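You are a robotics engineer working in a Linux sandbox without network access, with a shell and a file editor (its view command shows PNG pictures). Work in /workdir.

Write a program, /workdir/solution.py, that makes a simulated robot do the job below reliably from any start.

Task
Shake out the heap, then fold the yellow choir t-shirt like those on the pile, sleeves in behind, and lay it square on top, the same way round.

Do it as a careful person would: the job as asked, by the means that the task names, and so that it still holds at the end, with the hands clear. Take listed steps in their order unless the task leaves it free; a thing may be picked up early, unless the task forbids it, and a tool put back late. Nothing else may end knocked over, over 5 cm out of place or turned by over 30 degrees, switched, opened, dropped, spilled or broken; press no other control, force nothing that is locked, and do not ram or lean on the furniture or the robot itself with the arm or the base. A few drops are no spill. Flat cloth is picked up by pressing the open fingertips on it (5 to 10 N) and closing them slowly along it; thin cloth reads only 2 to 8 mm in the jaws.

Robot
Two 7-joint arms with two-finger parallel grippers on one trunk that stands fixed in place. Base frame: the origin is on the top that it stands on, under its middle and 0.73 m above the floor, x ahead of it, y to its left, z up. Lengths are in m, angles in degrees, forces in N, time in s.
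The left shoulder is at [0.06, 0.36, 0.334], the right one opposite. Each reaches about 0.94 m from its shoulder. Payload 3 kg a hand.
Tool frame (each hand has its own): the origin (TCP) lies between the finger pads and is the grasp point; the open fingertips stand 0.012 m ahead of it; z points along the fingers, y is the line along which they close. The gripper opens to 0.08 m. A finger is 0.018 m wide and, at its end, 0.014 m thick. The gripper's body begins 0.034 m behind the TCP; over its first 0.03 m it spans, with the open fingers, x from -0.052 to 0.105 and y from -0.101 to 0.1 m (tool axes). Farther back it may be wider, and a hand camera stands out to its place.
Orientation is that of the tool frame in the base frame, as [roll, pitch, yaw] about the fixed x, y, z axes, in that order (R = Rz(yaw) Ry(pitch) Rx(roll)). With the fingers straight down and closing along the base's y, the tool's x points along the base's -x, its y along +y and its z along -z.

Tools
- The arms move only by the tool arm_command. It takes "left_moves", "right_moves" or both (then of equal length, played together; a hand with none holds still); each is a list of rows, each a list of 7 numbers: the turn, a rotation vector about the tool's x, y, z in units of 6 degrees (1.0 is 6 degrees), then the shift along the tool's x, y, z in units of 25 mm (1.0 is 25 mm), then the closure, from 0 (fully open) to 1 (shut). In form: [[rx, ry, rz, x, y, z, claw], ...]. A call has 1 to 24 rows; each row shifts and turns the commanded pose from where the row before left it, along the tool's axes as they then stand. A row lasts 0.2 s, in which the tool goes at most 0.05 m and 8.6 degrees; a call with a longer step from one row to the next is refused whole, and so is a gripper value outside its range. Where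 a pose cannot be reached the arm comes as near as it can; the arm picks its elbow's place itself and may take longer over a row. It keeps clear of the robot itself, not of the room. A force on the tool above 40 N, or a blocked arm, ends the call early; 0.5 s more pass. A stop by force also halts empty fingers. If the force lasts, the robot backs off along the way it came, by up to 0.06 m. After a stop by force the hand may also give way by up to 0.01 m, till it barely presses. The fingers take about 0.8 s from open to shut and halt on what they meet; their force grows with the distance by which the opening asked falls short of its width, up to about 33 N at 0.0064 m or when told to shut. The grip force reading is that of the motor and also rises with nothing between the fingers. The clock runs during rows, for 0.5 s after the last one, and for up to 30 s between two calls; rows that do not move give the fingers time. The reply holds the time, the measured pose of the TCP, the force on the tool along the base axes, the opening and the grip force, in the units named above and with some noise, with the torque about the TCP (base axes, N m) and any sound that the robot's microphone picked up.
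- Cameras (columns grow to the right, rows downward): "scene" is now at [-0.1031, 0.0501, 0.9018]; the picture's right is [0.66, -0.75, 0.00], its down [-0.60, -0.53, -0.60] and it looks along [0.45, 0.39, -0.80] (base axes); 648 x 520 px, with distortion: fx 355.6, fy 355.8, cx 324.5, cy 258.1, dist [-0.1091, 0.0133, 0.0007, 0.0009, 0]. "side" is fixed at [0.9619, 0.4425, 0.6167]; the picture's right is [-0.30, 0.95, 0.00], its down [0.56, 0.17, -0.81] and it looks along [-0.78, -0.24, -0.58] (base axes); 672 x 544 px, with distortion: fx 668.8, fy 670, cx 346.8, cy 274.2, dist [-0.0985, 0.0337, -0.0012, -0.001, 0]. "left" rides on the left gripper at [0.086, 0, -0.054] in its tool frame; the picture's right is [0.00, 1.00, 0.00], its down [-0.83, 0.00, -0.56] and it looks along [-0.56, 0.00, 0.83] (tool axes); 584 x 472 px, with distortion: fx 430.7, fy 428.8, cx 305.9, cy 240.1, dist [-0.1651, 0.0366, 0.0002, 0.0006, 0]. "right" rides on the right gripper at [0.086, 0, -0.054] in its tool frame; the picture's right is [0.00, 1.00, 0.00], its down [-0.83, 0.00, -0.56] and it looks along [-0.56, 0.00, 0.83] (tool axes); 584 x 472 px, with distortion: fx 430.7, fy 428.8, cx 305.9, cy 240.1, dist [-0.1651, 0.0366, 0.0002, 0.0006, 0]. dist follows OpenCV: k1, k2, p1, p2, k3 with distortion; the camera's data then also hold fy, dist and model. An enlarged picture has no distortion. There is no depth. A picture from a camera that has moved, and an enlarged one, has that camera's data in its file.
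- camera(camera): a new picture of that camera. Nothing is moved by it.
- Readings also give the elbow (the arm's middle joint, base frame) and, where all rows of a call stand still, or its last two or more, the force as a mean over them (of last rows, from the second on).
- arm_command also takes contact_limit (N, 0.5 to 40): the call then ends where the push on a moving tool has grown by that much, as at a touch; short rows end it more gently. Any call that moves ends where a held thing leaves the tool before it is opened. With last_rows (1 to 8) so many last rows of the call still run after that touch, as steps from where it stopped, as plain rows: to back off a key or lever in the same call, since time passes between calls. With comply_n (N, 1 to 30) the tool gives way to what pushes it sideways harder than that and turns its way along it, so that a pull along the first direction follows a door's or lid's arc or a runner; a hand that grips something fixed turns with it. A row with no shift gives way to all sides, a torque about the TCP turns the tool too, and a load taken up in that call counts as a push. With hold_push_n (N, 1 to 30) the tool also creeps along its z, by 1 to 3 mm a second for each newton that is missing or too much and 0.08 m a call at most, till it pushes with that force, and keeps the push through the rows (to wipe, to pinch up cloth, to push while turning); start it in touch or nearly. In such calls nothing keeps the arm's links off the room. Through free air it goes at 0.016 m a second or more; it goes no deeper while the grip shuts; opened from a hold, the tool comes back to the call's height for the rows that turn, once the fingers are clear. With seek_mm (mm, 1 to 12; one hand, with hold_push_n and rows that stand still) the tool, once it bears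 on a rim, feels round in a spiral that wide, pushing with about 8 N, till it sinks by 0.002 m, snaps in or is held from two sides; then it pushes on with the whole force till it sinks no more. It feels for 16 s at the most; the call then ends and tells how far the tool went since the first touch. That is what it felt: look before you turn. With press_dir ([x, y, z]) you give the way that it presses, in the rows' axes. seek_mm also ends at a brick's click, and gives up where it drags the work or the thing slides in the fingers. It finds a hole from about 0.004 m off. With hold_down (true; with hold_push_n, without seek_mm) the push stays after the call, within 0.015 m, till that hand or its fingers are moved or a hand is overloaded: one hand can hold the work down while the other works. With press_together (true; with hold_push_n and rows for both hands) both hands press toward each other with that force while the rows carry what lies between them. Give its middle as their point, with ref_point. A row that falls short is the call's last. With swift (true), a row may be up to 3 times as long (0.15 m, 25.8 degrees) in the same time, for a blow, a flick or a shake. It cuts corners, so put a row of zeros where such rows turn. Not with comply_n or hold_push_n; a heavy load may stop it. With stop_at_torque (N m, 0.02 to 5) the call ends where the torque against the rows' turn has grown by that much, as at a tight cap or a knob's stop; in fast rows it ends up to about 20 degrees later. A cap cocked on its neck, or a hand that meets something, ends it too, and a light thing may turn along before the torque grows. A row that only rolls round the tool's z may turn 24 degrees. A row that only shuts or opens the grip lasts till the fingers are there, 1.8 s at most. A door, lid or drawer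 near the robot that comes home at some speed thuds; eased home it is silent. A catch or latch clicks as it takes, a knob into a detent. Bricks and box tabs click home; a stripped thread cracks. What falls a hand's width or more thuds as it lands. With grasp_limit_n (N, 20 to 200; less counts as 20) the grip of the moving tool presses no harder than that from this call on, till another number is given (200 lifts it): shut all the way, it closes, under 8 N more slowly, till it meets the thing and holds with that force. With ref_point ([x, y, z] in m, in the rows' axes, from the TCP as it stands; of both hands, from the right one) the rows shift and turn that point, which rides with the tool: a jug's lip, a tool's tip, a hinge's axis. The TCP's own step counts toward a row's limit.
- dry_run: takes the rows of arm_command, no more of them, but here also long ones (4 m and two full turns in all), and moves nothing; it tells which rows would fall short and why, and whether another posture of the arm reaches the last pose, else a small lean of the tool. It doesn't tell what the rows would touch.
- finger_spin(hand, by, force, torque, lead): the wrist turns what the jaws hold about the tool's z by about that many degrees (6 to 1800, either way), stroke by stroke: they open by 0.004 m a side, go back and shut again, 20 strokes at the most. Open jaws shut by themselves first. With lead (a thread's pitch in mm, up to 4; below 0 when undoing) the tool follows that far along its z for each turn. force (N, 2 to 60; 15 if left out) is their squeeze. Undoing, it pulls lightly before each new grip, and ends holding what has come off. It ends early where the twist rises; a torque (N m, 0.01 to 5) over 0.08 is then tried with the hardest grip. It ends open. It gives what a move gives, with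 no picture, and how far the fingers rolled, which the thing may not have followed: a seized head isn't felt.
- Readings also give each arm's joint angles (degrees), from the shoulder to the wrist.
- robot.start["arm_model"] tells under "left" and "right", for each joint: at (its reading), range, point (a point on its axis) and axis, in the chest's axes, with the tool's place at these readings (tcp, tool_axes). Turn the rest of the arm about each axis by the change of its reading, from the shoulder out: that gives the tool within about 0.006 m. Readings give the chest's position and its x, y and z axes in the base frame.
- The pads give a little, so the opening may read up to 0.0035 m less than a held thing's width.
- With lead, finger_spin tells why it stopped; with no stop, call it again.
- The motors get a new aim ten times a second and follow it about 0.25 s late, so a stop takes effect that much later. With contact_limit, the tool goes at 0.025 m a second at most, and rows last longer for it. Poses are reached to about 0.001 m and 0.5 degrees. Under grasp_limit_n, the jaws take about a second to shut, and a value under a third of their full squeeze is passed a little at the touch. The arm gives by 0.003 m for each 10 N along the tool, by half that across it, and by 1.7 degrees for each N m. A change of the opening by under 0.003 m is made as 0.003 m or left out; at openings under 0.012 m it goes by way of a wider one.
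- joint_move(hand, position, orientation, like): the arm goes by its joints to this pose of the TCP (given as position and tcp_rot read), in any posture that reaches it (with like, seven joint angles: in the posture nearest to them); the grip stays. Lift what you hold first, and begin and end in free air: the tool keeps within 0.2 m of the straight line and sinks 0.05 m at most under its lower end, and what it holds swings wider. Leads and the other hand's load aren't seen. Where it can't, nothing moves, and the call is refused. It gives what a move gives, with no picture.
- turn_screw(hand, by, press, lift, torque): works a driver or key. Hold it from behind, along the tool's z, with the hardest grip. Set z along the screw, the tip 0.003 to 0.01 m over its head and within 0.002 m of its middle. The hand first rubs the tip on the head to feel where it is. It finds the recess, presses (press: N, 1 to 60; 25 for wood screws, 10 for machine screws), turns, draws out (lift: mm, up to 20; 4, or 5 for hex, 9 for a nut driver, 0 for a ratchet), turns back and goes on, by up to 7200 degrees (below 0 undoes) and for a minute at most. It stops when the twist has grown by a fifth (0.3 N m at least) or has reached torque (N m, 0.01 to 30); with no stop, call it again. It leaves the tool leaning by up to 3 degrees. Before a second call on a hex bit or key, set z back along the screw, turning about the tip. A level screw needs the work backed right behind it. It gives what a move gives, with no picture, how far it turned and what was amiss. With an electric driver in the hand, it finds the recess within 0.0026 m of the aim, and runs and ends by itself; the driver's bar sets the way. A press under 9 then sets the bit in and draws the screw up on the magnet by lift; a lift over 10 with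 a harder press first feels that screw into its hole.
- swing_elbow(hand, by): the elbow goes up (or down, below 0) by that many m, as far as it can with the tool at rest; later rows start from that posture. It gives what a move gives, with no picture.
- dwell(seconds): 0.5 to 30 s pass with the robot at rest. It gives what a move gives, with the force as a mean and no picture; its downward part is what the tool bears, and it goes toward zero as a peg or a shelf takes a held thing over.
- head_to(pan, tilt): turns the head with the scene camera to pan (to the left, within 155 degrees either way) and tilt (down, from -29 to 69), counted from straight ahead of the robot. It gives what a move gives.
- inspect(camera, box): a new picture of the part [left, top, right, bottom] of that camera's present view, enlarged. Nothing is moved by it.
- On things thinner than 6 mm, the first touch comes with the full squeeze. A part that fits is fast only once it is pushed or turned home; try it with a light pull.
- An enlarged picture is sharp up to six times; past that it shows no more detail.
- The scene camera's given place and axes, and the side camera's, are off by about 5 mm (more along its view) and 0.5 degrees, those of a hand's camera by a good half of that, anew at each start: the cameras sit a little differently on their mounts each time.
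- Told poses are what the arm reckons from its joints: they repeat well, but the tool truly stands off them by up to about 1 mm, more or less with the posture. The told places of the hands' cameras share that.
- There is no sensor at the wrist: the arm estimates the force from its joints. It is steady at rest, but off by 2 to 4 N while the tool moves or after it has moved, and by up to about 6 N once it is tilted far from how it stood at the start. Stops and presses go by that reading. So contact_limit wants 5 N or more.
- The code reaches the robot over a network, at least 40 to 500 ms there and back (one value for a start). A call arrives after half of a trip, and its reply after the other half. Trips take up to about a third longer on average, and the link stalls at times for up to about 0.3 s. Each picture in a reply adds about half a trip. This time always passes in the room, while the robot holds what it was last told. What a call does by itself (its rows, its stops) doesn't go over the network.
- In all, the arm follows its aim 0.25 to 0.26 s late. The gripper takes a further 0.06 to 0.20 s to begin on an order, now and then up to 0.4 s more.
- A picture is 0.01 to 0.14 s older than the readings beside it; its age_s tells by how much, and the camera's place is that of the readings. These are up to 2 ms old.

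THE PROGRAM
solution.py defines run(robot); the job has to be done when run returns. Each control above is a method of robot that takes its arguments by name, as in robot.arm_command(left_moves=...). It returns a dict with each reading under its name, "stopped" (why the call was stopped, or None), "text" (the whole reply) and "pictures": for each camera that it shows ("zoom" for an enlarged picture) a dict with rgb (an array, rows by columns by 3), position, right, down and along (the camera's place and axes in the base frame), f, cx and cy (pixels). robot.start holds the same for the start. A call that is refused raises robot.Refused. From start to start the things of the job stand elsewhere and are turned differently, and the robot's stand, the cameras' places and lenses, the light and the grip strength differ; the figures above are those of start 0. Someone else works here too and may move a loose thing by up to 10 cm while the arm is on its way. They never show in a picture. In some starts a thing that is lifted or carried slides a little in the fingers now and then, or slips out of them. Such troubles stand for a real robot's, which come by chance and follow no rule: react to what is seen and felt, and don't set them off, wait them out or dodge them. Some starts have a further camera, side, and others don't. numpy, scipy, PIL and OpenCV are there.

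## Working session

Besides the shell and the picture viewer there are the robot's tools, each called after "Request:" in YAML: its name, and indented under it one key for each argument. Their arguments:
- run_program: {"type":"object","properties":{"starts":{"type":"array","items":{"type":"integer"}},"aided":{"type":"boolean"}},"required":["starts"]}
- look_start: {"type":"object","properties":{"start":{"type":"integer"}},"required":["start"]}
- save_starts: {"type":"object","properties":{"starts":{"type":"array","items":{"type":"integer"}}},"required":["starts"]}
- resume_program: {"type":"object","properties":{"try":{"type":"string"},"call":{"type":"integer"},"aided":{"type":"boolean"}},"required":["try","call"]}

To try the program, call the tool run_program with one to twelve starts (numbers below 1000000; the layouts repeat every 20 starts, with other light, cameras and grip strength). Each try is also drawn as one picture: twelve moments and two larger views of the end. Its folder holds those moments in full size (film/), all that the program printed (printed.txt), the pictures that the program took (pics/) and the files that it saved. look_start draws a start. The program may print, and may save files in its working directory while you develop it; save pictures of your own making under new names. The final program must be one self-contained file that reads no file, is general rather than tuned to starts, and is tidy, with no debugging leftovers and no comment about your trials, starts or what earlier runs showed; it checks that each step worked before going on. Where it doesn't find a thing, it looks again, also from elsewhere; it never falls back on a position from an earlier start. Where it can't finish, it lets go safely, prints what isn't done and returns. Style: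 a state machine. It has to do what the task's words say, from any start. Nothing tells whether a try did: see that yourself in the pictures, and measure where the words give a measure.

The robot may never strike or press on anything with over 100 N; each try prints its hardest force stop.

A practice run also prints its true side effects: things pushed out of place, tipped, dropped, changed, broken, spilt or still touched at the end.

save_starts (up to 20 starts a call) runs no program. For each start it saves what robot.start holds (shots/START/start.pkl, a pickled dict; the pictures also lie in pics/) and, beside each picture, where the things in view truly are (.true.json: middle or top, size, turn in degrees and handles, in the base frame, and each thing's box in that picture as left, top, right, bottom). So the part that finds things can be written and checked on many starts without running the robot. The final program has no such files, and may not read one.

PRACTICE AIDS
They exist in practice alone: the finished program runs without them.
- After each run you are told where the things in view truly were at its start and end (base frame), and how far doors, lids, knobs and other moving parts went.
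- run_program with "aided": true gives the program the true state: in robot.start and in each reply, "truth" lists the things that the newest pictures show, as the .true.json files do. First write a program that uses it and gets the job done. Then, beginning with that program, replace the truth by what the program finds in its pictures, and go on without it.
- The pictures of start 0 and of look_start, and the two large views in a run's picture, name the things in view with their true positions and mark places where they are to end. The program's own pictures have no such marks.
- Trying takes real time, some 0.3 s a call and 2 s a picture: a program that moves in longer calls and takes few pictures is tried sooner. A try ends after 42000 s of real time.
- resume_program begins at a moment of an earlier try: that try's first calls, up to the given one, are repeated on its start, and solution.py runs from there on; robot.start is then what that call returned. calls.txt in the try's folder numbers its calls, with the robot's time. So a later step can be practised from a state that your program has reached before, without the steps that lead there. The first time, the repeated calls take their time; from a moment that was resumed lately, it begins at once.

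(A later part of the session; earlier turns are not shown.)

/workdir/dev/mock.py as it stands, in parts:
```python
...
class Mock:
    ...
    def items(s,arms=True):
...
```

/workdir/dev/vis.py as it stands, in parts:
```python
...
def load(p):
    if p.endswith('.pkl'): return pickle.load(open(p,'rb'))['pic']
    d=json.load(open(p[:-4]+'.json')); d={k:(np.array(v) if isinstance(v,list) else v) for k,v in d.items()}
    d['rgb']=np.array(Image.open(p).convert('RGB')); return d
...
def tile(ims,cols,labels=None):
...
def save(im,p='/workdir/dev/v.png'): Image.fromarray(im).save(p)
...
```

View /workdir/dev/v.png

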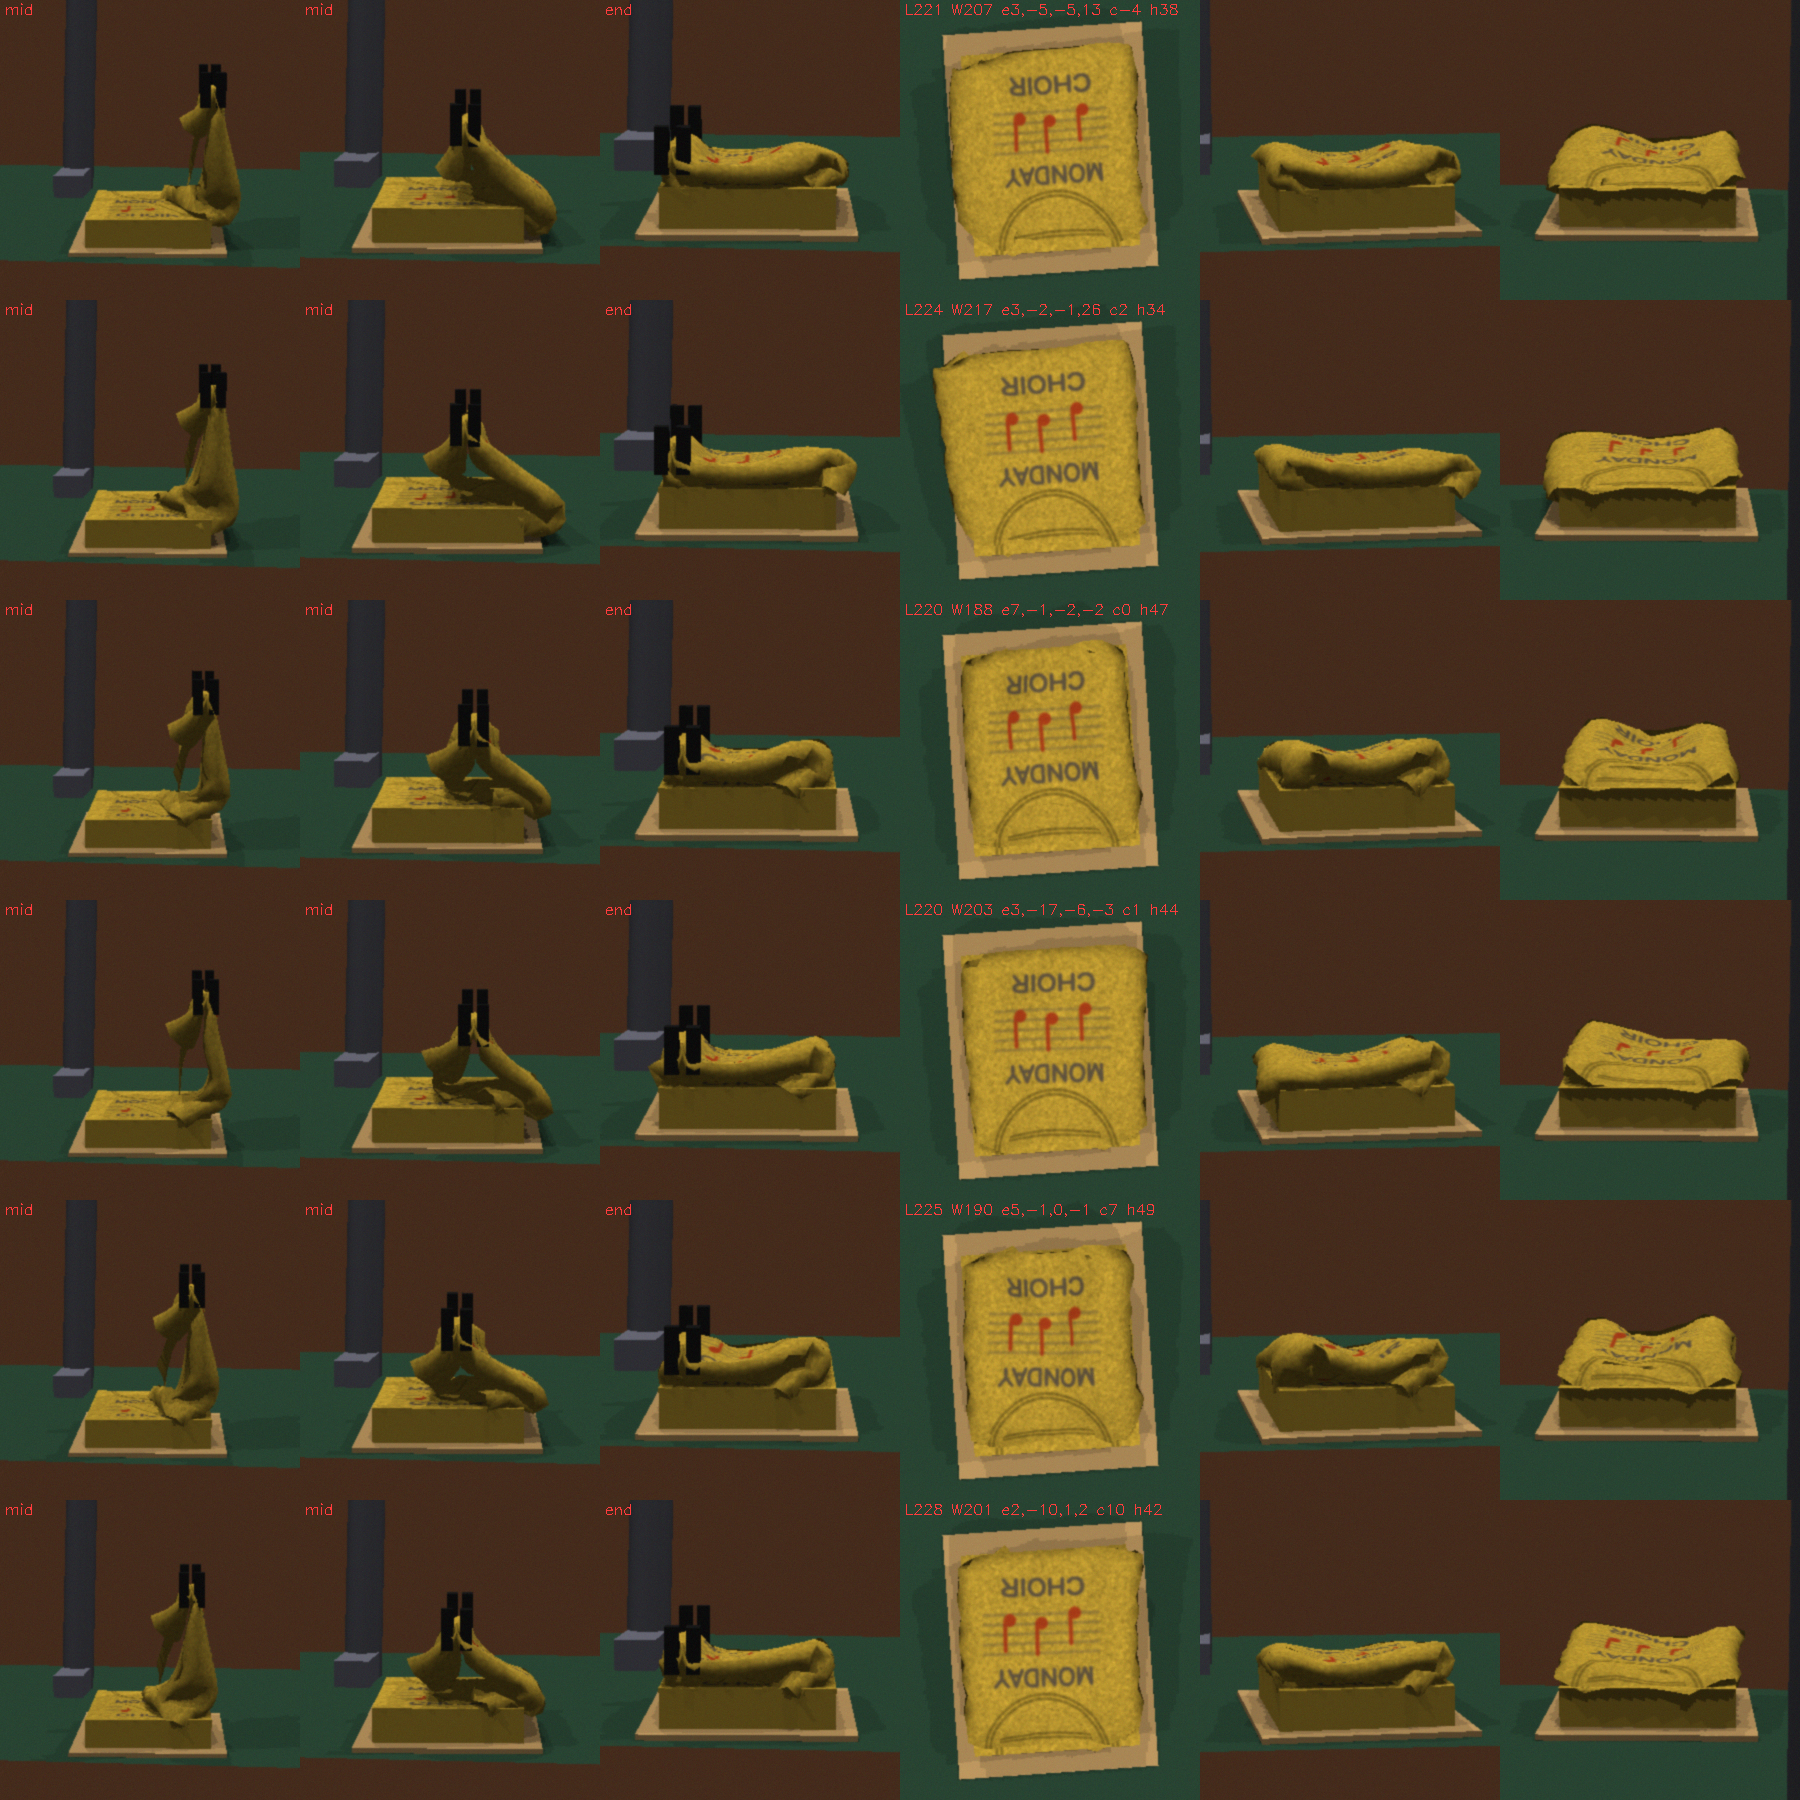

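```bash
cd /workdir/dev; for s in 0 1 2; do echo == $s; grep -E "^\{|touch|shut| up\]|STOP|short|diag|dragged" ../runs/005_start$s/log.txt | sed 's/real=[0-9]* //; s/ex=[-0-9.]*//g; s/stop=None//' | cut -c1-210; done; python3 -c "
from vis import *
import pickle
ims=[]
for n in range(20):
    S=pickle.load(open(f'/workdir/shots/{n}/start.pkl','rb')); print(n,S['left_position'],S['left_tcp_rot'][2],S['right_position'],S['right_tcp_rot'][2],S['head pan, tilt'],S['left_elbow'][0],S['right_elbow'][0],list(S['pictures']))
    ims.append(cv2.resize(S['pictures']['scene']['rgb'],None,fx=0.55,fy=0.55,interpolation=cv2.INTER_AREA))
save(tile(ims,5,list(range(20))))
"
```

```text
== 0
{'open': 0.03, 'z': 0.013, 'n': 4, 'pin': False, 'inn': 0.008}
[g1 touch] t=8.5  | l p=[0.4326, 0.3777, 0.0195] F=[1.2, -0.5, 1.6] gap=0.0502  | r p=[0.47, -0.4202, 0.2498] F=[1.9, 0.4, 0.6] gap=0.0551 
[g1 shut] t=12.4  | l p=[0.4334, 0.3799, 0.0163] F=[0.9, -2.5, 7.3] gap=0.0038  | r p=[0.47, -0.4201, 0.2498] F=[2.1, 0.5, 0.6] gap=0.0551 
[g2 touch] t=26.4  | l p=[0.399, 0.073, 0.213] F=[0.5, -0.4, -0.7] gap=0.0038  | r p=[0.4757, -0.2316, 0.0162] F=[-1.9, 0.7, 7.4] gap=0.0297 
[g2 shut] t=33.8  | l p=[0.3989, 0.0729, 0.2129] F=[0.6, -0.6, -0.6] gap=0.0038  | r p=[0.4746, -0.2319, 0.0164] F=[0.4, 2.5, 9.4] gap=0.0073 
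[g2 up] t=35.8  | l p=[0.3989, 0.0729, 0.2129] F=[0.9, -0.8, -0.6] gap=0.0038  | r p=[0.4725, -0.2331, 0.0633] F=[0.7, 0.3, -0.9] gap=0.0038 
[diag] t=38.9  | l p=[0.5995, 0.051, 0.4192] F=[0.7, -2.7, 0.1] gap=0.0038  | r p=[0.6004, -0.3903, 0.4202] F=[-0.3, 4.2, 0.7] gap=0.0038 
[dragged] t=48.8  | l p=[0.2989, 0.1206, 0.1991] F=[0.7, -0.3, 0.0] gap=0.0483  | r p=[0.3596, -0.4312, 0.0716] F=[-0.7, 0.5, -0.6] gap=0.0038 
[g3 touch] t=52.8  | l p=[0.5189, -0.2198, 0.0151] F=[1.1, -0.9, 6.4] gap=0.0305  | r p=[0.3599, -0.4309, 0.071] F=[0.8, 0.5, 1.4] gap=0.0038 
[g3 shut] t=55.6  | l p=[0.5189, -0.2215, 0.015] F=[0.9, 0.5, 4.2] gap=0.0019  | r p=[0.3599, -0.4309, 0.071] F=[0.9, 0.7, 1.5] gap=0.0038 
[g3 up] t=57.2  | l p=[0.5188, -0.2217, 0.0624] F=[0.7, 0.2, -0.3] gap=0.0019  | r p=[0.3599, -0.4309, 0.071] F=[0.7, 0.4, 1.5] gap=0.0038 
[a up] t=60.6  | l p=[0.5745, -0.0371, 0.4789] F=[1.7, -0.7, -0.4] gap=0.0019  | r p=[0.6468, -0.3045, 0.4006] F=[-1.9, 2.8, 1.2] gap=0.0038 
[a dragged] t=67.9  | l p=[0.1614, -0.1436, 0.0758] F=[1.5, -2.5, 1.1] gap=0.0019  | r p=[0.2983, -0.3981, 0.0409] F=[-1.1, 0.6, 1.1] gap=0.0038 
[g4 touch] t=77.2  | l p=[0.5242, -0.086, 0.0151] F=[-0.2, -1.0, 4.7] gap=0.0297  | r p=[0.5178, -0.375, 0.0154] F=[-0.4, 0.4, 1.7] gap=0.0302 
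[g4 shut] t=79.8  | l p=[0.5246, -0.0874, 0.0153] F=[0.5, 1.6, 8.0] gap=0.0019  | r p=[0.5189, -0.3772, 0.0149] F=[-1.1, 2.5, 6.5] gap=0.0024 
[g4 up] t=82.5  | l p=[0.5235, -0.0871, 0.0618] F=[1.8, -1.0, -0.1] gap=0.0019  | r p=[0.5178, -0.3779, 0.0621] F=[0.4, 0.0, -0.2] gap=0.0024 
[b up] t=86.0  | l p=[0.5736, -0.0376, 0.4783] F=[0.9, 0.3, 0.1] gap=0.0019  | r p=[0.646, -0.3051, 0.4008] F=[-2.1, 0.7, 1.1] gap=0.0024 
[b dragged] t=93.9  | l p=[0.1602, -0.1434, 0.076] F=[1.6, -0.6, 0.8] gap=0.0019  | r p=[0.2987, -0.3966, 0.0408] F=[1.0, 0.9, 0.7] gap=0.0024 
[g5 touch] t=108.2  | l p=[0.5236, -0.0604, 0.0143] F=[0.6, -0.7, 4.5] gap=0.0294  | r p=[0.527, -0.3264, 0.0152] F=[-0.9, -0.3, 3.2] gap=0.0297 
[g5 shut] t=110.5  | l p=[0.5247, -0.0624, 0.0144] F=[-0.5, 1.9, 6.9] gap=0.0024  | r p=[0.5283, -0.3283, 0.0152] F=[-0.9, 1.9, 5.6] gap=0.0035 
   short left [0.347, -0.146, 0.022] [0.444, -0.097, 0.108] 0.374 ['left hand out of reach, approached as far as the arm can: row 6 (row 6: the arm would meet the other arm; short by 0.012 m and 0.0 degrees)']
   short right [0.558, -0.311, 0.022] [0.543, -0.32, 0.014] 0.332 ['left hand out of reach, approached as far as the arm can: row 6 (row 6: the arm would meet the other arm; short by 0.012 m and 0.0 degrees)']
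   short left [0.4, 0.22, 0.25] [0.498, 0.268, 0.334] 0.332 []
   short right [0.42, -0.58, 0.2] [0.405, -0.588, 0.186] 0.347 []
== 1
{'open': 0.025, 'z': 0.013, 'n': 3, 'pin': False, 'inn': 0.016}
[g1 touch] t=8.0  | l p=[0.4321, 0.3789, 0.0206] F=[-0.9, 0.3, 1.7] gap=0.0496  | r p=[0.4693, -0.4198, 0.25] F=[0.4, 1.1, 0.4] gap=0.0562 
[g1 shut] t=16.8  | l p=[0.4327, 0.3802, 0.0164] F=[0.0, -1.7, 5.7] gap=0.0052  | r p=[0.4692, -0.4198, 0.25] F=[0.4, 0.9, 0.5] gap=0.0562 
[g2 touch] t=31.1  | l p=[0.4012, 0.0775, 0.2153] F=[0.8, 0.9, -0.3] gap=0.0052  | r p=[0.4788, -0.2247, 0.0161] F=[-1.5, -0.5, 7.9] gap=0.0252 
[g2 shut] t=33.8  | l p=[0.4012, 0.0775, 0.2152] F=[0.9, 0.8, -0.3] gap=0.0052  | r p=[0.4782, -0.224, 0.0164] F=[1.9, 2.2, 8.1] gap=0.0022 
[g2 up] t=35.4  | l p=[0.4012, 0.0775, 0.2152] F=[0.6, 0.7, -0.2] gap=0.0052  | r p=[0.4762, -0.226, 0.0632] F=[0.1, 0.5, 0.3] gap=0.0022 
[diag] t=38.8  | l p=[0.603, 0.0547, 0.4176] F=[0.8, -2.8, -0.9] gap=0.0052  | r p=[0.6, -0.3926, 0.4205] F=[0.1, 3.5, 0.2] gap=0.0019 
[dragged] t=47.3  | l p=[0.3006, 0.1199, 0.1986] F=[-0.9, -0.7, -0.9] gap=0.0474  | r p=[0.3596, -0.4332, 0.0709] F=[1.1, 1.0, 1.3] gap=0.0019 
[g3 touch] t=52.1  | l p=[0.5273, -0.241, 0.0169] F=[-0.6, 2.0, 8.3] gap=0.0244  | r p=[0.3594, -0.4335, 0.0714] F=[0.2, 1.1, 0.1] gap=0.0019 
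[g3 shut] t=59.1  | l p=[0.5263, -0.2426, 0.0158] F=[0.1, 1.9, 6.2] gap=0.0  | r p=[0.3594, -0.4335, 0.0714] F=[0.2, 1.0, -0.1] gap=0.0019 
[g3 up] t=60.7  | l p=[0.5261, -0.2421, 0.0622] F=[-0.6, -0.8, -0.4] gap=0.0  | r p=[0.3595, -0.4335, 0.0713] F=[0.2, 1.1, -0.1] gap=0.0019 
== 2
{'open': 0.045, 'z': 0.013, 'n': 5, 'pin': False, 'inn': 0.008}
[g1 touch] t=8.0  | l p=[0.4174, 0.5614, 0.0202] F=[2.8, 1.1, 2.1] gap=0.0497  | r p=[0.4692, -0.42, 0.2503] F=[1.1, 0.3, 0.7] gap=0.0556 
[g1 shut] t=13.2  | l p=[0.4185, 0.5594, 0.0167] F=[0.6, 2.0, 9.8] gap=0.0039  | r p=[0.4692, -0.4199, 0.2502] F=[1.1, 0.1, 0.8] gap=0.0556 
[g2 touch] t=27.8  | l p=[0.3976, 0.0641, 0.2072] F=[1.3, 2.3, 1.6] gap=0.0038  | r p=[0.3523, -0.2639, 0.0187] F=[-3.0, -0.6, 18.4] gap=0.044 
[g2 shut] t=30.9  | l p=[0.3976, 0.0641, 0.2071] F=[1.4, 2.3, 1.5] gap=0.0038  | r p=[0.3512, -0.2621, 0.0198] F=[3.7, -1.0, 11.3] gap=0.0055 
[g2 up] t=32.4  | l p=[0.3975, 0.0641, 0.2071] F=[2.5, 1.5, 0.5] gap=0.0038  | r p=[0.3499, -0.2619, 0.0663] F=[1.0, -0.2, -0.2] gap=0.0055 
[diag] t=35.8  | l p=[0.5978, 0.0439, 0.4181] F=[1.0, -1.6, 0.9] gap=0.0038  | r p=[0.5996, -0.3849, 0.4202] F=[-0.5, 2.3, 0.1] gap=0.0053 
[dragged] t=44.8  | l p=[0.2977, 0.1197, 0.1972] F=[2.3, 0.6, -0.3] gap=0.0477  | r p=[0.36, -0.4254, 0.0707] F=[1.2, 0.1, 0.9] gap=0.0053 
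   short left [0.358, -0.455, 0.14] [0.335, -0.249, 0.159] 21.149 ['left hand out of reach, approached as far as the arm can: row 4 (row 4: the arm would meet the other arm; short by 0.015 m and 2.0 degrees)']
   short left [0.358, -0.455, 0.013] [0.342, -0.226, 0.034] 21.149 []
[g3 touch] t=48.9  | l p=[0.3415, -0.2263, 0.0344] F=[1.4, 1.7, -0.1] gap=0.0448  | r p=[0.36, -0.4256, 0.0708] F=[1.1, -0.3, 0.4] gap=0.0053 
   short left [0.356, -0.453, 0.011] [0.341, -0.224, 0.032] 21.143 []
[g3 shut] t=51.5  | l p=[0.3408, -0.2237, 0.0325] F=[0.9, 1.3, -0.4] gap=0.0025  | r p=[0.36, -0.4255, 0.0708] F=[1.2, -0.2, 0.3] gap=0.0053 
   short left [0.356, -0.453, 0.061] [0.337, -0.232, 0.082] 21.149 []
[g3 up] t=52.8  | l p=[0.3371, -0.2317, 0.0815] F=[-0.8, -0.2, -0.2] gap=0.0025  | r p=[0.36, -0.4256, 0.0708] F=[1.3, -0.5, 0.5] gap=0.0053 
   short left [0.575, -0.039, 0.48] [0.487, -0.039, 0.436] 15.409 ['stopped in row 11 (left hand): the held thing left the tool; the commanded pose is now the measured one']
   short right [0.646, -0.304, 0.4] [0.491, -0.357, 0.324] 3.803 ['stopped in row 11 (left hand): the held thing left the tool; the commanded pose is now the measured one']
STOPPED stopped in row 11 (left hand): the held thing left the tool; the commanded pose is now the measured one
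[a up] t=55.7 stop=stopped in row 11 (left hand): the held thing left the tool; the commanded pose is now the measured one | l p=[0.4871, -0.0392, 0.4358] F=[0.3, 1.7, 0.3] gap=0.0  | r p=[0.4909, -0.3572, 0.32
[a dragged] t=62.9  | l p=[0.1625, -0.1432, 0.0743] F=[2.5, 0.3, -2.1] gap=0.0  | r p=[0.2975, -0.3972, 0.0402] F=[3.2, 0.2, 3.9] gap=0.0049 
   short left [0.281, -0.334, 0.14] [0.312, -0.185, 0.169] 0.786 ['left hand out of reach, approached as far as the arm can: row 5 (row 5: the arm would meet the other arm; short by 0.059 m and 0.0 degrees)']
   short right [0.326, -0.416, 0.14] [0.341, -0.444, 0.149] 1.233 ['left hand out of reach, approached as far as the arm can: row 5 (row 5: the arm would meet the other arm; short by 0.059 m and 0.0 degrees)']
   short left [0.281, -0.334, 0.013] [0.313, -0.184, 0.042] 0.622 []
   short right [0.326, -0.416, 0.013] [0.343, -0.444, 0.022] 1.186 []
[g4 touch] t=73.0  | l p=[0.3127, -0.1843, 0.042] F=[2.7, 0.5, 0.5] gap=0.0442  | r p=[0.3433, -0.4435, 0.0221] F=[-0.3, 1.1, 1.0] gap=0.044 
   short left [0.282, -0.336, 0.011] [0.313, -0.187, 0.04] 0.622 []
   short right [0.327, -0.419, 0.011] [0.343, -0.447, 0.02] 1.231 []
[g4 shut] t=75.8  | l p=[0.313, -0.1867, 0.0401] F=[1.2, 0.1, -0.3] gap=0.0  | r p=[0.3434, -0.447, 0.0204] F=[0.6, 0.7, 1.2] gap=0.0 
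   short left [0.282, -0.336, 0.061] [0.313, -0.187, 0.09] 0.642 []
   short right [0.327, -0.419, 0.061] [0.342, -0.446, 0.07] 1.231 []
[g4 up] t=77.4  | l p=[0.313, -0.1867, 0.0898] F=[1.6, 2.2, -1.8] gap=0.0  | r p=[0.3422, -0.4461, 0.0702] F=[1.5, -0.1, 0.3] gap=0.0 
0 [0.3312, 0.4784, 0.334] 179.9 [0.5512, 0.0971, 0.3086] 180.0 [41.4, 53.4] -0.1201 0.21 ['scene', 'right', 'left', 'side']
1 [0.4136, 0.4797, 0.3698] -180.0 [0.485, 0.0012, 0.3533] -179.9 [37.0, 52.2] -0.0369 0.127 ['scene', 'right', 'left', 'side']
2 [0.4493, 0.5123, 0.3583] 180.0 [0.4849, 0.0245, 0.3348] -180.0 [37.5, 57.1] 0.01 0.139 ['scene', 'right', 'left', 'side']
3 [0.3642, 0.5597, 0.2992] -180.0 [0.5501, 0.1045, 0.2989] 180.0 [42.6, 45.2] -0.0151 0.2128 ['scene', 'right', 'left', 'side']
4 [0.3313, 0.463, 0.29] -179.9 [0.5532, 0.0852, 0.3548] -180.0 [30.7, 53.3] -0.1361 0.2028 ['scene', 'right', 'left', 'side']
5 [0.4594, 0.4897, 0.3116] 180.0 [0.6487, 0.0016, 0.2832] 179.7 [56.2, 48.9] 0.0271 0.25 ['scene', 'right', 'left', 'side']
6 [0.3722, 0.5595, 0.3058] 179.9 [0.4845, 0.0255, 0.3653] 180.0 [33.9, 54.1] -0.01 0.1339 ['scene', 'right', 'left', 'side']
7 [0.3584, 0.5086, 0.302] 180.0 [0.5533, 0.0455, 0.282] -180.0 [34.8, 42.8] -0.047 0.1999 ['scene', 'right', 'left', 'side']
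8 [0.3981, 0.5406, 0.2927] -179.8 [0.5546, 0.0797, 0.3047] 179.9 [39.7, 46.1] 0.0021 0.2079 ['scene', 'right', 'left', 'side']
9 [0.3534, 0.4461, 0.3248] -180.0 [0.5536, 0.0846, 0.3584] -180.0 [37.8, 52.5] -0.101 0.2029 ['scene', 'right', 'left', 'side']
10 [0.3985, 0.4971, 0.3721] 179.7 [0.5576, 0.0531, 0.2701] -180.0 [50.3, 52.8] -0.0441 0.2079 ['scene', 'right', 'left', 'side']
11 [0.3709, 0.5602, 0.2658] -179.9 [0.5775, 0.0338, 0.3352] 180.0 [34.2, 56.1] 0.008 0.2031 ['scene', 'right', 'left', 'side']
12 [0.3183, 0.4854, 0.3475] -179.9 [0.4792, 0.0762, 0.3717] -179.9 [38.0, 51.4] -0.1199 0.151 ['scene', 'right', 'left', 'side']
13 [0.4112, 0.5315, 0.3586] 180.0 [0.5546, 0.078, 0.2896] 180.0 [36.5, 55.7] -0.0098 0.209 ['scene', 'right', 'left', 'side']
14 [0.4694, 0.4846, 0.3362] -180.0 [0.5331, 0.1039, 0.3625] -180.0 [28.7, 43.5] 0.0271 0.1951 ['scene', 'right', 'left', 'side']
15 [0.4047, 0.4831, 0.2751] 180.0 [0.5577, 0.0488, 0.2923] -180.0 [32.5, 52.7] -0.0109 0.201 ['scene', 'right', 'left', 'side']
16 [0.4569, 0.507, 0.3513] 180.0 [0.4785, 0.0821, 0.2717] 180.0 [34.4, 43.9] 0.0181 0.1701 ['scene', 'right', 'left', 'side']
17 [0.3484, 0.524, 0.3506] -180.0 [0.5183, 0.0354, 0.2647] -180.0 [32.4, 53.1] -0.0649 0.18 ['scene', 'right', 'left', 'side']
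18 [0.3257, 0.4761, 0.2867] 179.6 [0.5942, 0.0376, 0.3162] -179.9 [28.1, 53.5] -0.1409 0.2179 ['scene', 'right', 'left', 'side']
19 [0.3323, 0.4528, 0.3294] 180.0 [0.5561, 0.0526, 0.3604] -179.9 [30.1, 51.4] -0.1369 0.1919 ['scene', 'right', 'left', 'side']
```

View /workdir/dev/v.png

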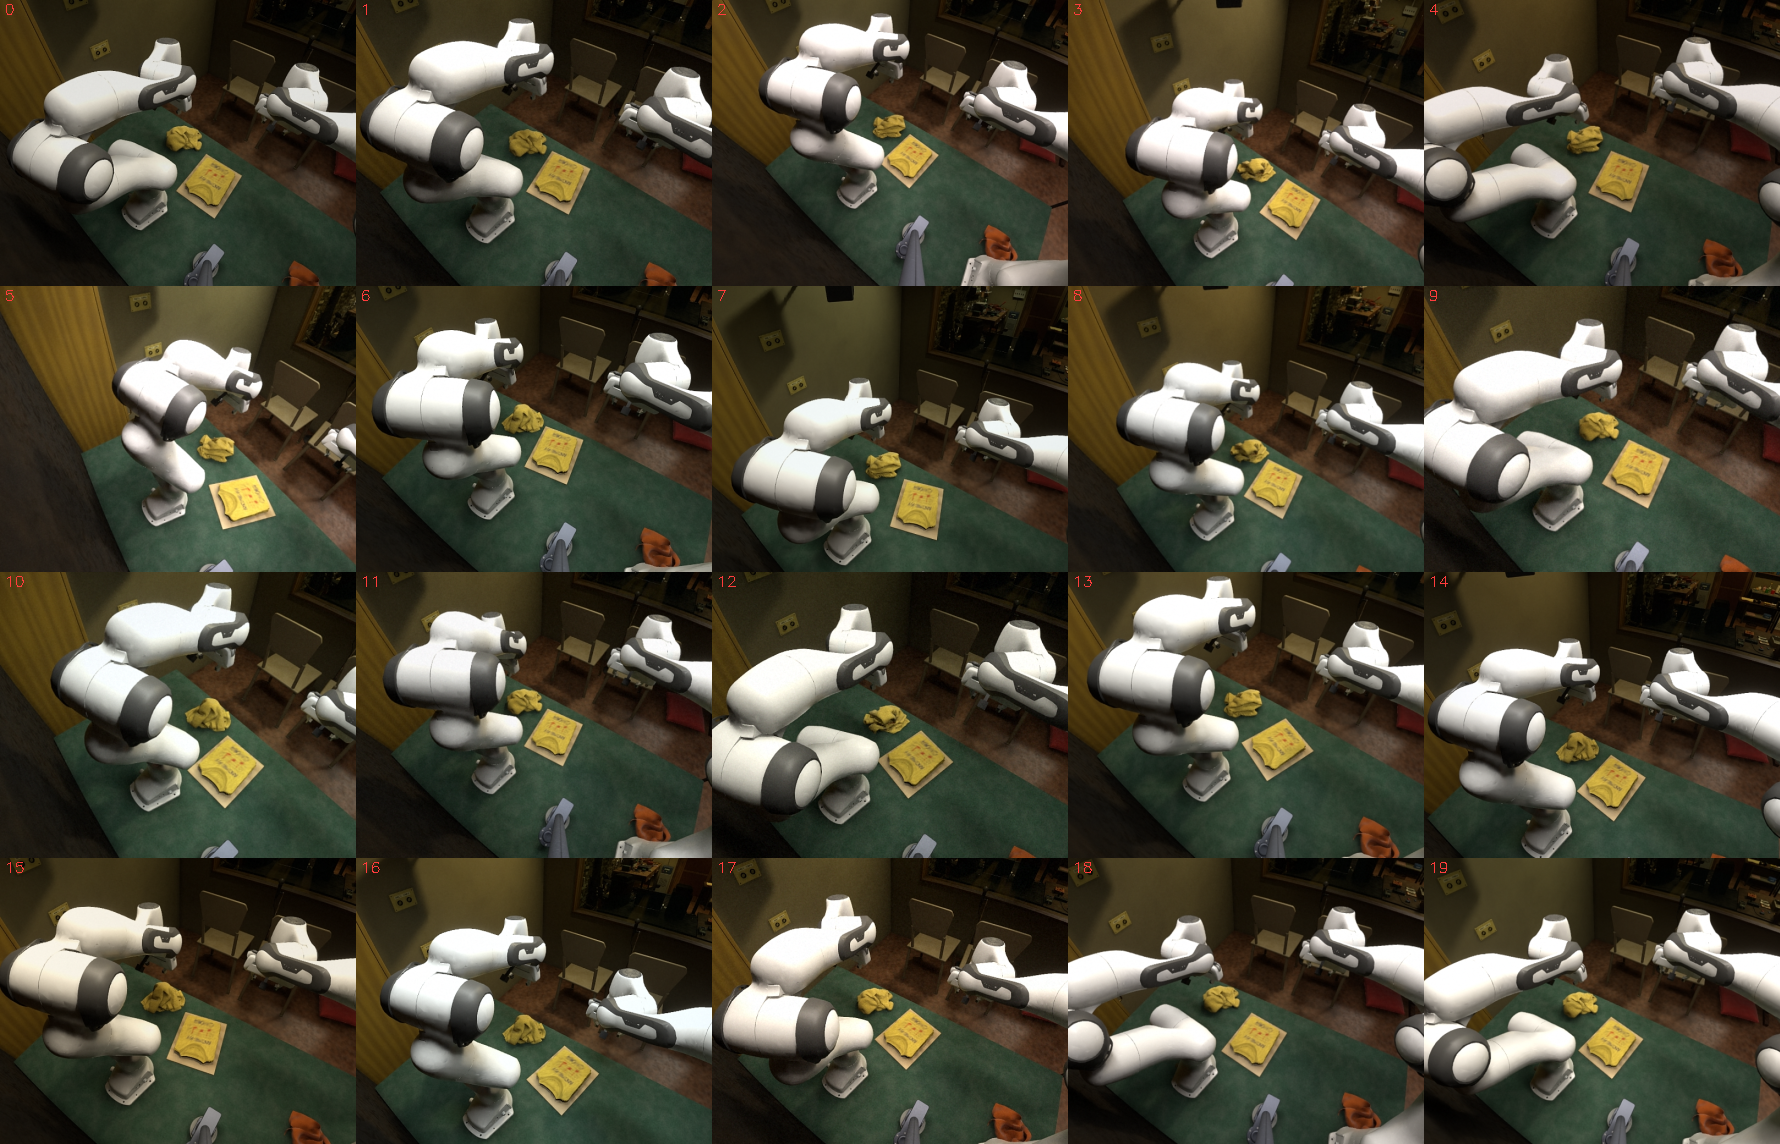

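```bash
cd /workdir/dev; python3 -c "
from vis import *
R='../runs/005_start'
ims=[load(R+p)['rgb'] for p in ('0/ah.pkl','0/bh.pkl','0/f1z.pkl','0/d0.pkl','0/g4_left.pkl','0/g4_right.pkl')]
save(tile(ims,3))
print({k:v for k,v in load(R+'0/ah.pkl').items() if k!='rgb'}); print({k:v for k,v in load(R+'0/f1.pkl').items() if k!='rgb'}, load(R+'0/f1.pkl')['rgb'].shape)
"; ls ../runs/003_start1 ../runs/002_start0; cat render.py | head -60
```

```text
{'position': array([-0.0868,  0.    ,  0.8986]), 'right': array([ 4.e-04, -1.e+00,  0.e+00]), 'down': array([-8.283e-01, -3.000e-04, -5.603e-01]), 'along': array([ 5.603e-01,  2.000e-04, -8.283e-01]), 'f': 355.6, 'cx': 324.5, 'cy': 258.1, 'fy': 355.8, 'dist': array([-0.1091,  0.0133,  0.0007,  0.0009,  0.    ]), 'model': 'radial', 'age_s': 0.107}
{'position': array([-0.0868,  0.    ,  0.8986]), 'right': array([ 4.e-04, -1.e+00,  0.e+00]), 'down': array([-8.283e-01, -3.000e-04, -5.603e-01]), 'along': array([ 5.603e-01,  2.000e-04, -8.283e-01]), 'f': 721.5, 'cx': 178.0, 'cy': 123.3, 'age_s': 0.116} (520, 648, 3)
../runs/002_start0:
a_left.pkl
b_scene.pkl
c_scene.pkl
calls.txt
d_side.pkl
e_scene.pkl
e_side.pkl
film
film.png
pics
printed.txt
solution.py

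../runs/003_start1:
a_left.pkl
a_right.pkl
b_scene.pkl
b_zoom.pkl
calls.txt
film
film.png
pics
printed.txt
solution.py
import numpy as np, cv2
from cloth import *
from vis import project
TR=0.0006; TU0=-0.27; TW=int(0.54/TR); TH=int(0.44/TR)
def px(P): return np.round((np.asarray(P)-[TU0,-0.01])/TR*8).astype(np.int32)
def texture(rng):
    out=[]
    for sd in (0,1):
        n=cv2.GaussianBlur(rng.normal(size=(TH,TW)).astype('f'),(0,0),1.8); n/=n.std()
        k=np.zeros((TH,TW),np.uint8); band=k.copy()
        def line(P,w=2,im=k,c=255):
            for m in (1,-1): cv2.polylines(im,[px(np.array(P)*[m,1])],False,c,w,cv2.LINE_AA,3)
        t=np.linspace(0,1,20)[:,None]; arm=(1-t)**2*[0.135,0.045]+2*t*(1-t)*[0.118,0.13]+t**2*[0.160,0.178]
        for o in (0,0.006): line(arm-[o,0],3)
        line([[0,L-0.014],[0.16,L-0.014]],3); line([[0,L-0.006],[0.16,L-0.006]],20,band)
        d=np.array([-0.887,-0.462])
        line(HALF[2:4]+d*0.013,3); line(HALF[2:4]+d*0.006,20,band)
        a=np.linspace(0,np.pi/2+0.4,20)
        for o in (0.009,0.014):
            line(np.stack([(0.051+o)*np.sin(a),(0.058+o)*np.cos(a)],1) if sd==0 else np.stack([(0.051+o)*np.sin(a),(0.016+o)*np.cos(a)+0.008*np.sin(a)**4],1),3)
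        im=np.array([0.74,0.60,0.19],'f')*((1+0.045*n)*(1-0.27*cv2.GaussianBlur(k,(0,0),1)/255)*(1+0.04*band/255))[...,None]
        if sd==0:
            def paint(m,c,al=0.9):
                m=cv2.GaussianBlur(m,(0,0),1.5)[...,None]/255*al; im[:]=im*(1-m)+m*np.array(c)
            for txt,v,hw in (('MONDAY',0.09,0.055),('CHOIR',0.187,0.047)):
                (w,h),_=cv2.getTextSize(txt,0,2,7); m=np.zeros((h+8,w),np.uint8); cv2.putText(m,txt,(0,h+2),0,2,255,7)
                M=np.zeros((TH,TW),np.uint8); (a,b),(c,d)=px([[-hw,v-0.011],[hw,v+0.011]])//8; M[b:d,a:c]=cv2.resize(m,(c-a,d-b)); paint(M,(0.33,0.29,0.25))
            M=np.zeros((TH,TW),np.uint8)
            for j in range(5): line([[0,0.116+0.0105*j],[0.062,0.116+0.0105*j]],3,M)
            paint(M,(0.33,0.29,0.25),0.35); M=M*0
            for u,v in ((-0.036,0.158),(0,0.148),(0.034,0.152)):
                cv2.circle(M,tuple(px([u,v]).tolist()),int(0.0065/TR*8),255,-1,8,3); cv2.polylines(M,[px([[u+0.005,v],[u+0.005,v-0.033]])],False,255,5,8,3)
            paint(M,(0.66,0.2,0.08))
        out.append(im.astype('f'))
    return np.vstack(out)
def gridmesh(o,a,b,n,m):
    I,J=np.meshgrid(np.arange(n+1),np.arange(m+1),indexing='ij'); V=np.array(o)+I.reshape(-1,1)/n*np.array(a)+J.reshape(-1,1)/m*np.array(b)
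    k=(I*(m+1)+J)[:-1,:-1].ravel(); return V,np.vstack([np.stack([k,k+m+1,k+1],1),np.stack([k+1,k+m+1,k+m+2],1)])
def boxmesh(c,half,R=np.eye(3)):
    S=np.array([[x,y,z] for x in(-1,1) for y in(-1,1) for z in(-1,1)]); Q=[(0,1,3,2),(4,6,7,5),(0,4,5,1),(2,3,7,6),(0,2,6,4),(1,5,7,3)]
    V=(S*half)@R.T+c; V=V[np.array(Q).ravel()]; return V,np.array([t for q in range(6) for t in((4*q,4*q+1,4*q+2),(4*q,4*q+2,4*q+3))])
_,CT=gridmesh([0,0,0],[1,0,0],[0,1,0],9,12)
def capsule(a,b,r):
    a,b=np.array(a,float),np.array(b,float); z=b-a+1e-6; z/=np.linalg.norm(z); x=np.cross(z,[0.3,0.5,0.81]); x/=np.linalg.norm(x); y=np.cross(z,x)
    th=np.r_[np.linspace(-np.pi/2,0,5),np.linspace(0,np.pi/2,5)]; ph=np.linspace(0,2*np.pi,13)
    V=np.where((np.arange(10)<5)[:,None,None],a,b)+r*(np.sin(th)[:,None,None]*z+np.cos(th)[:,None,None]*(np.cos(ph)[:,None]*x+np.sin(ph)[:,None]*y))
    return V.reshape(-1,3),CT
def vnorm(V,T):
    N=np.cross(V[T[:,1]]-V[T[:,0]],V[T[:,2]]-V[T[:,0]]); out=np.zeros_like(V)
    for j in range(3): np.add.at(out,T[:,j],N)
    return out/(np.linalg.norm(out,axis=1)[:,None]+1e-12)
def clothmesh(c):
    V=[];T=[];U=[];n=0
    for sd in (0,1):
        V.append(c.X[:,:3].astype(float)); T.append(c.T[c.TS==sd]+n); U.append((c.UV-[TU0,-0.01])/TR+[0,TH*sd]); n+=c.n
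    return np.vstack(V),np.vstack(T),np.vstack(U)
def render(cam,w,h,items,tex,rng,gain=1.0):
    """items: (V,T,colour or uv array, casts)"""
    V=[];T=[];A=[];n=0;cast=[]
    for v,t,c,k in items:
```

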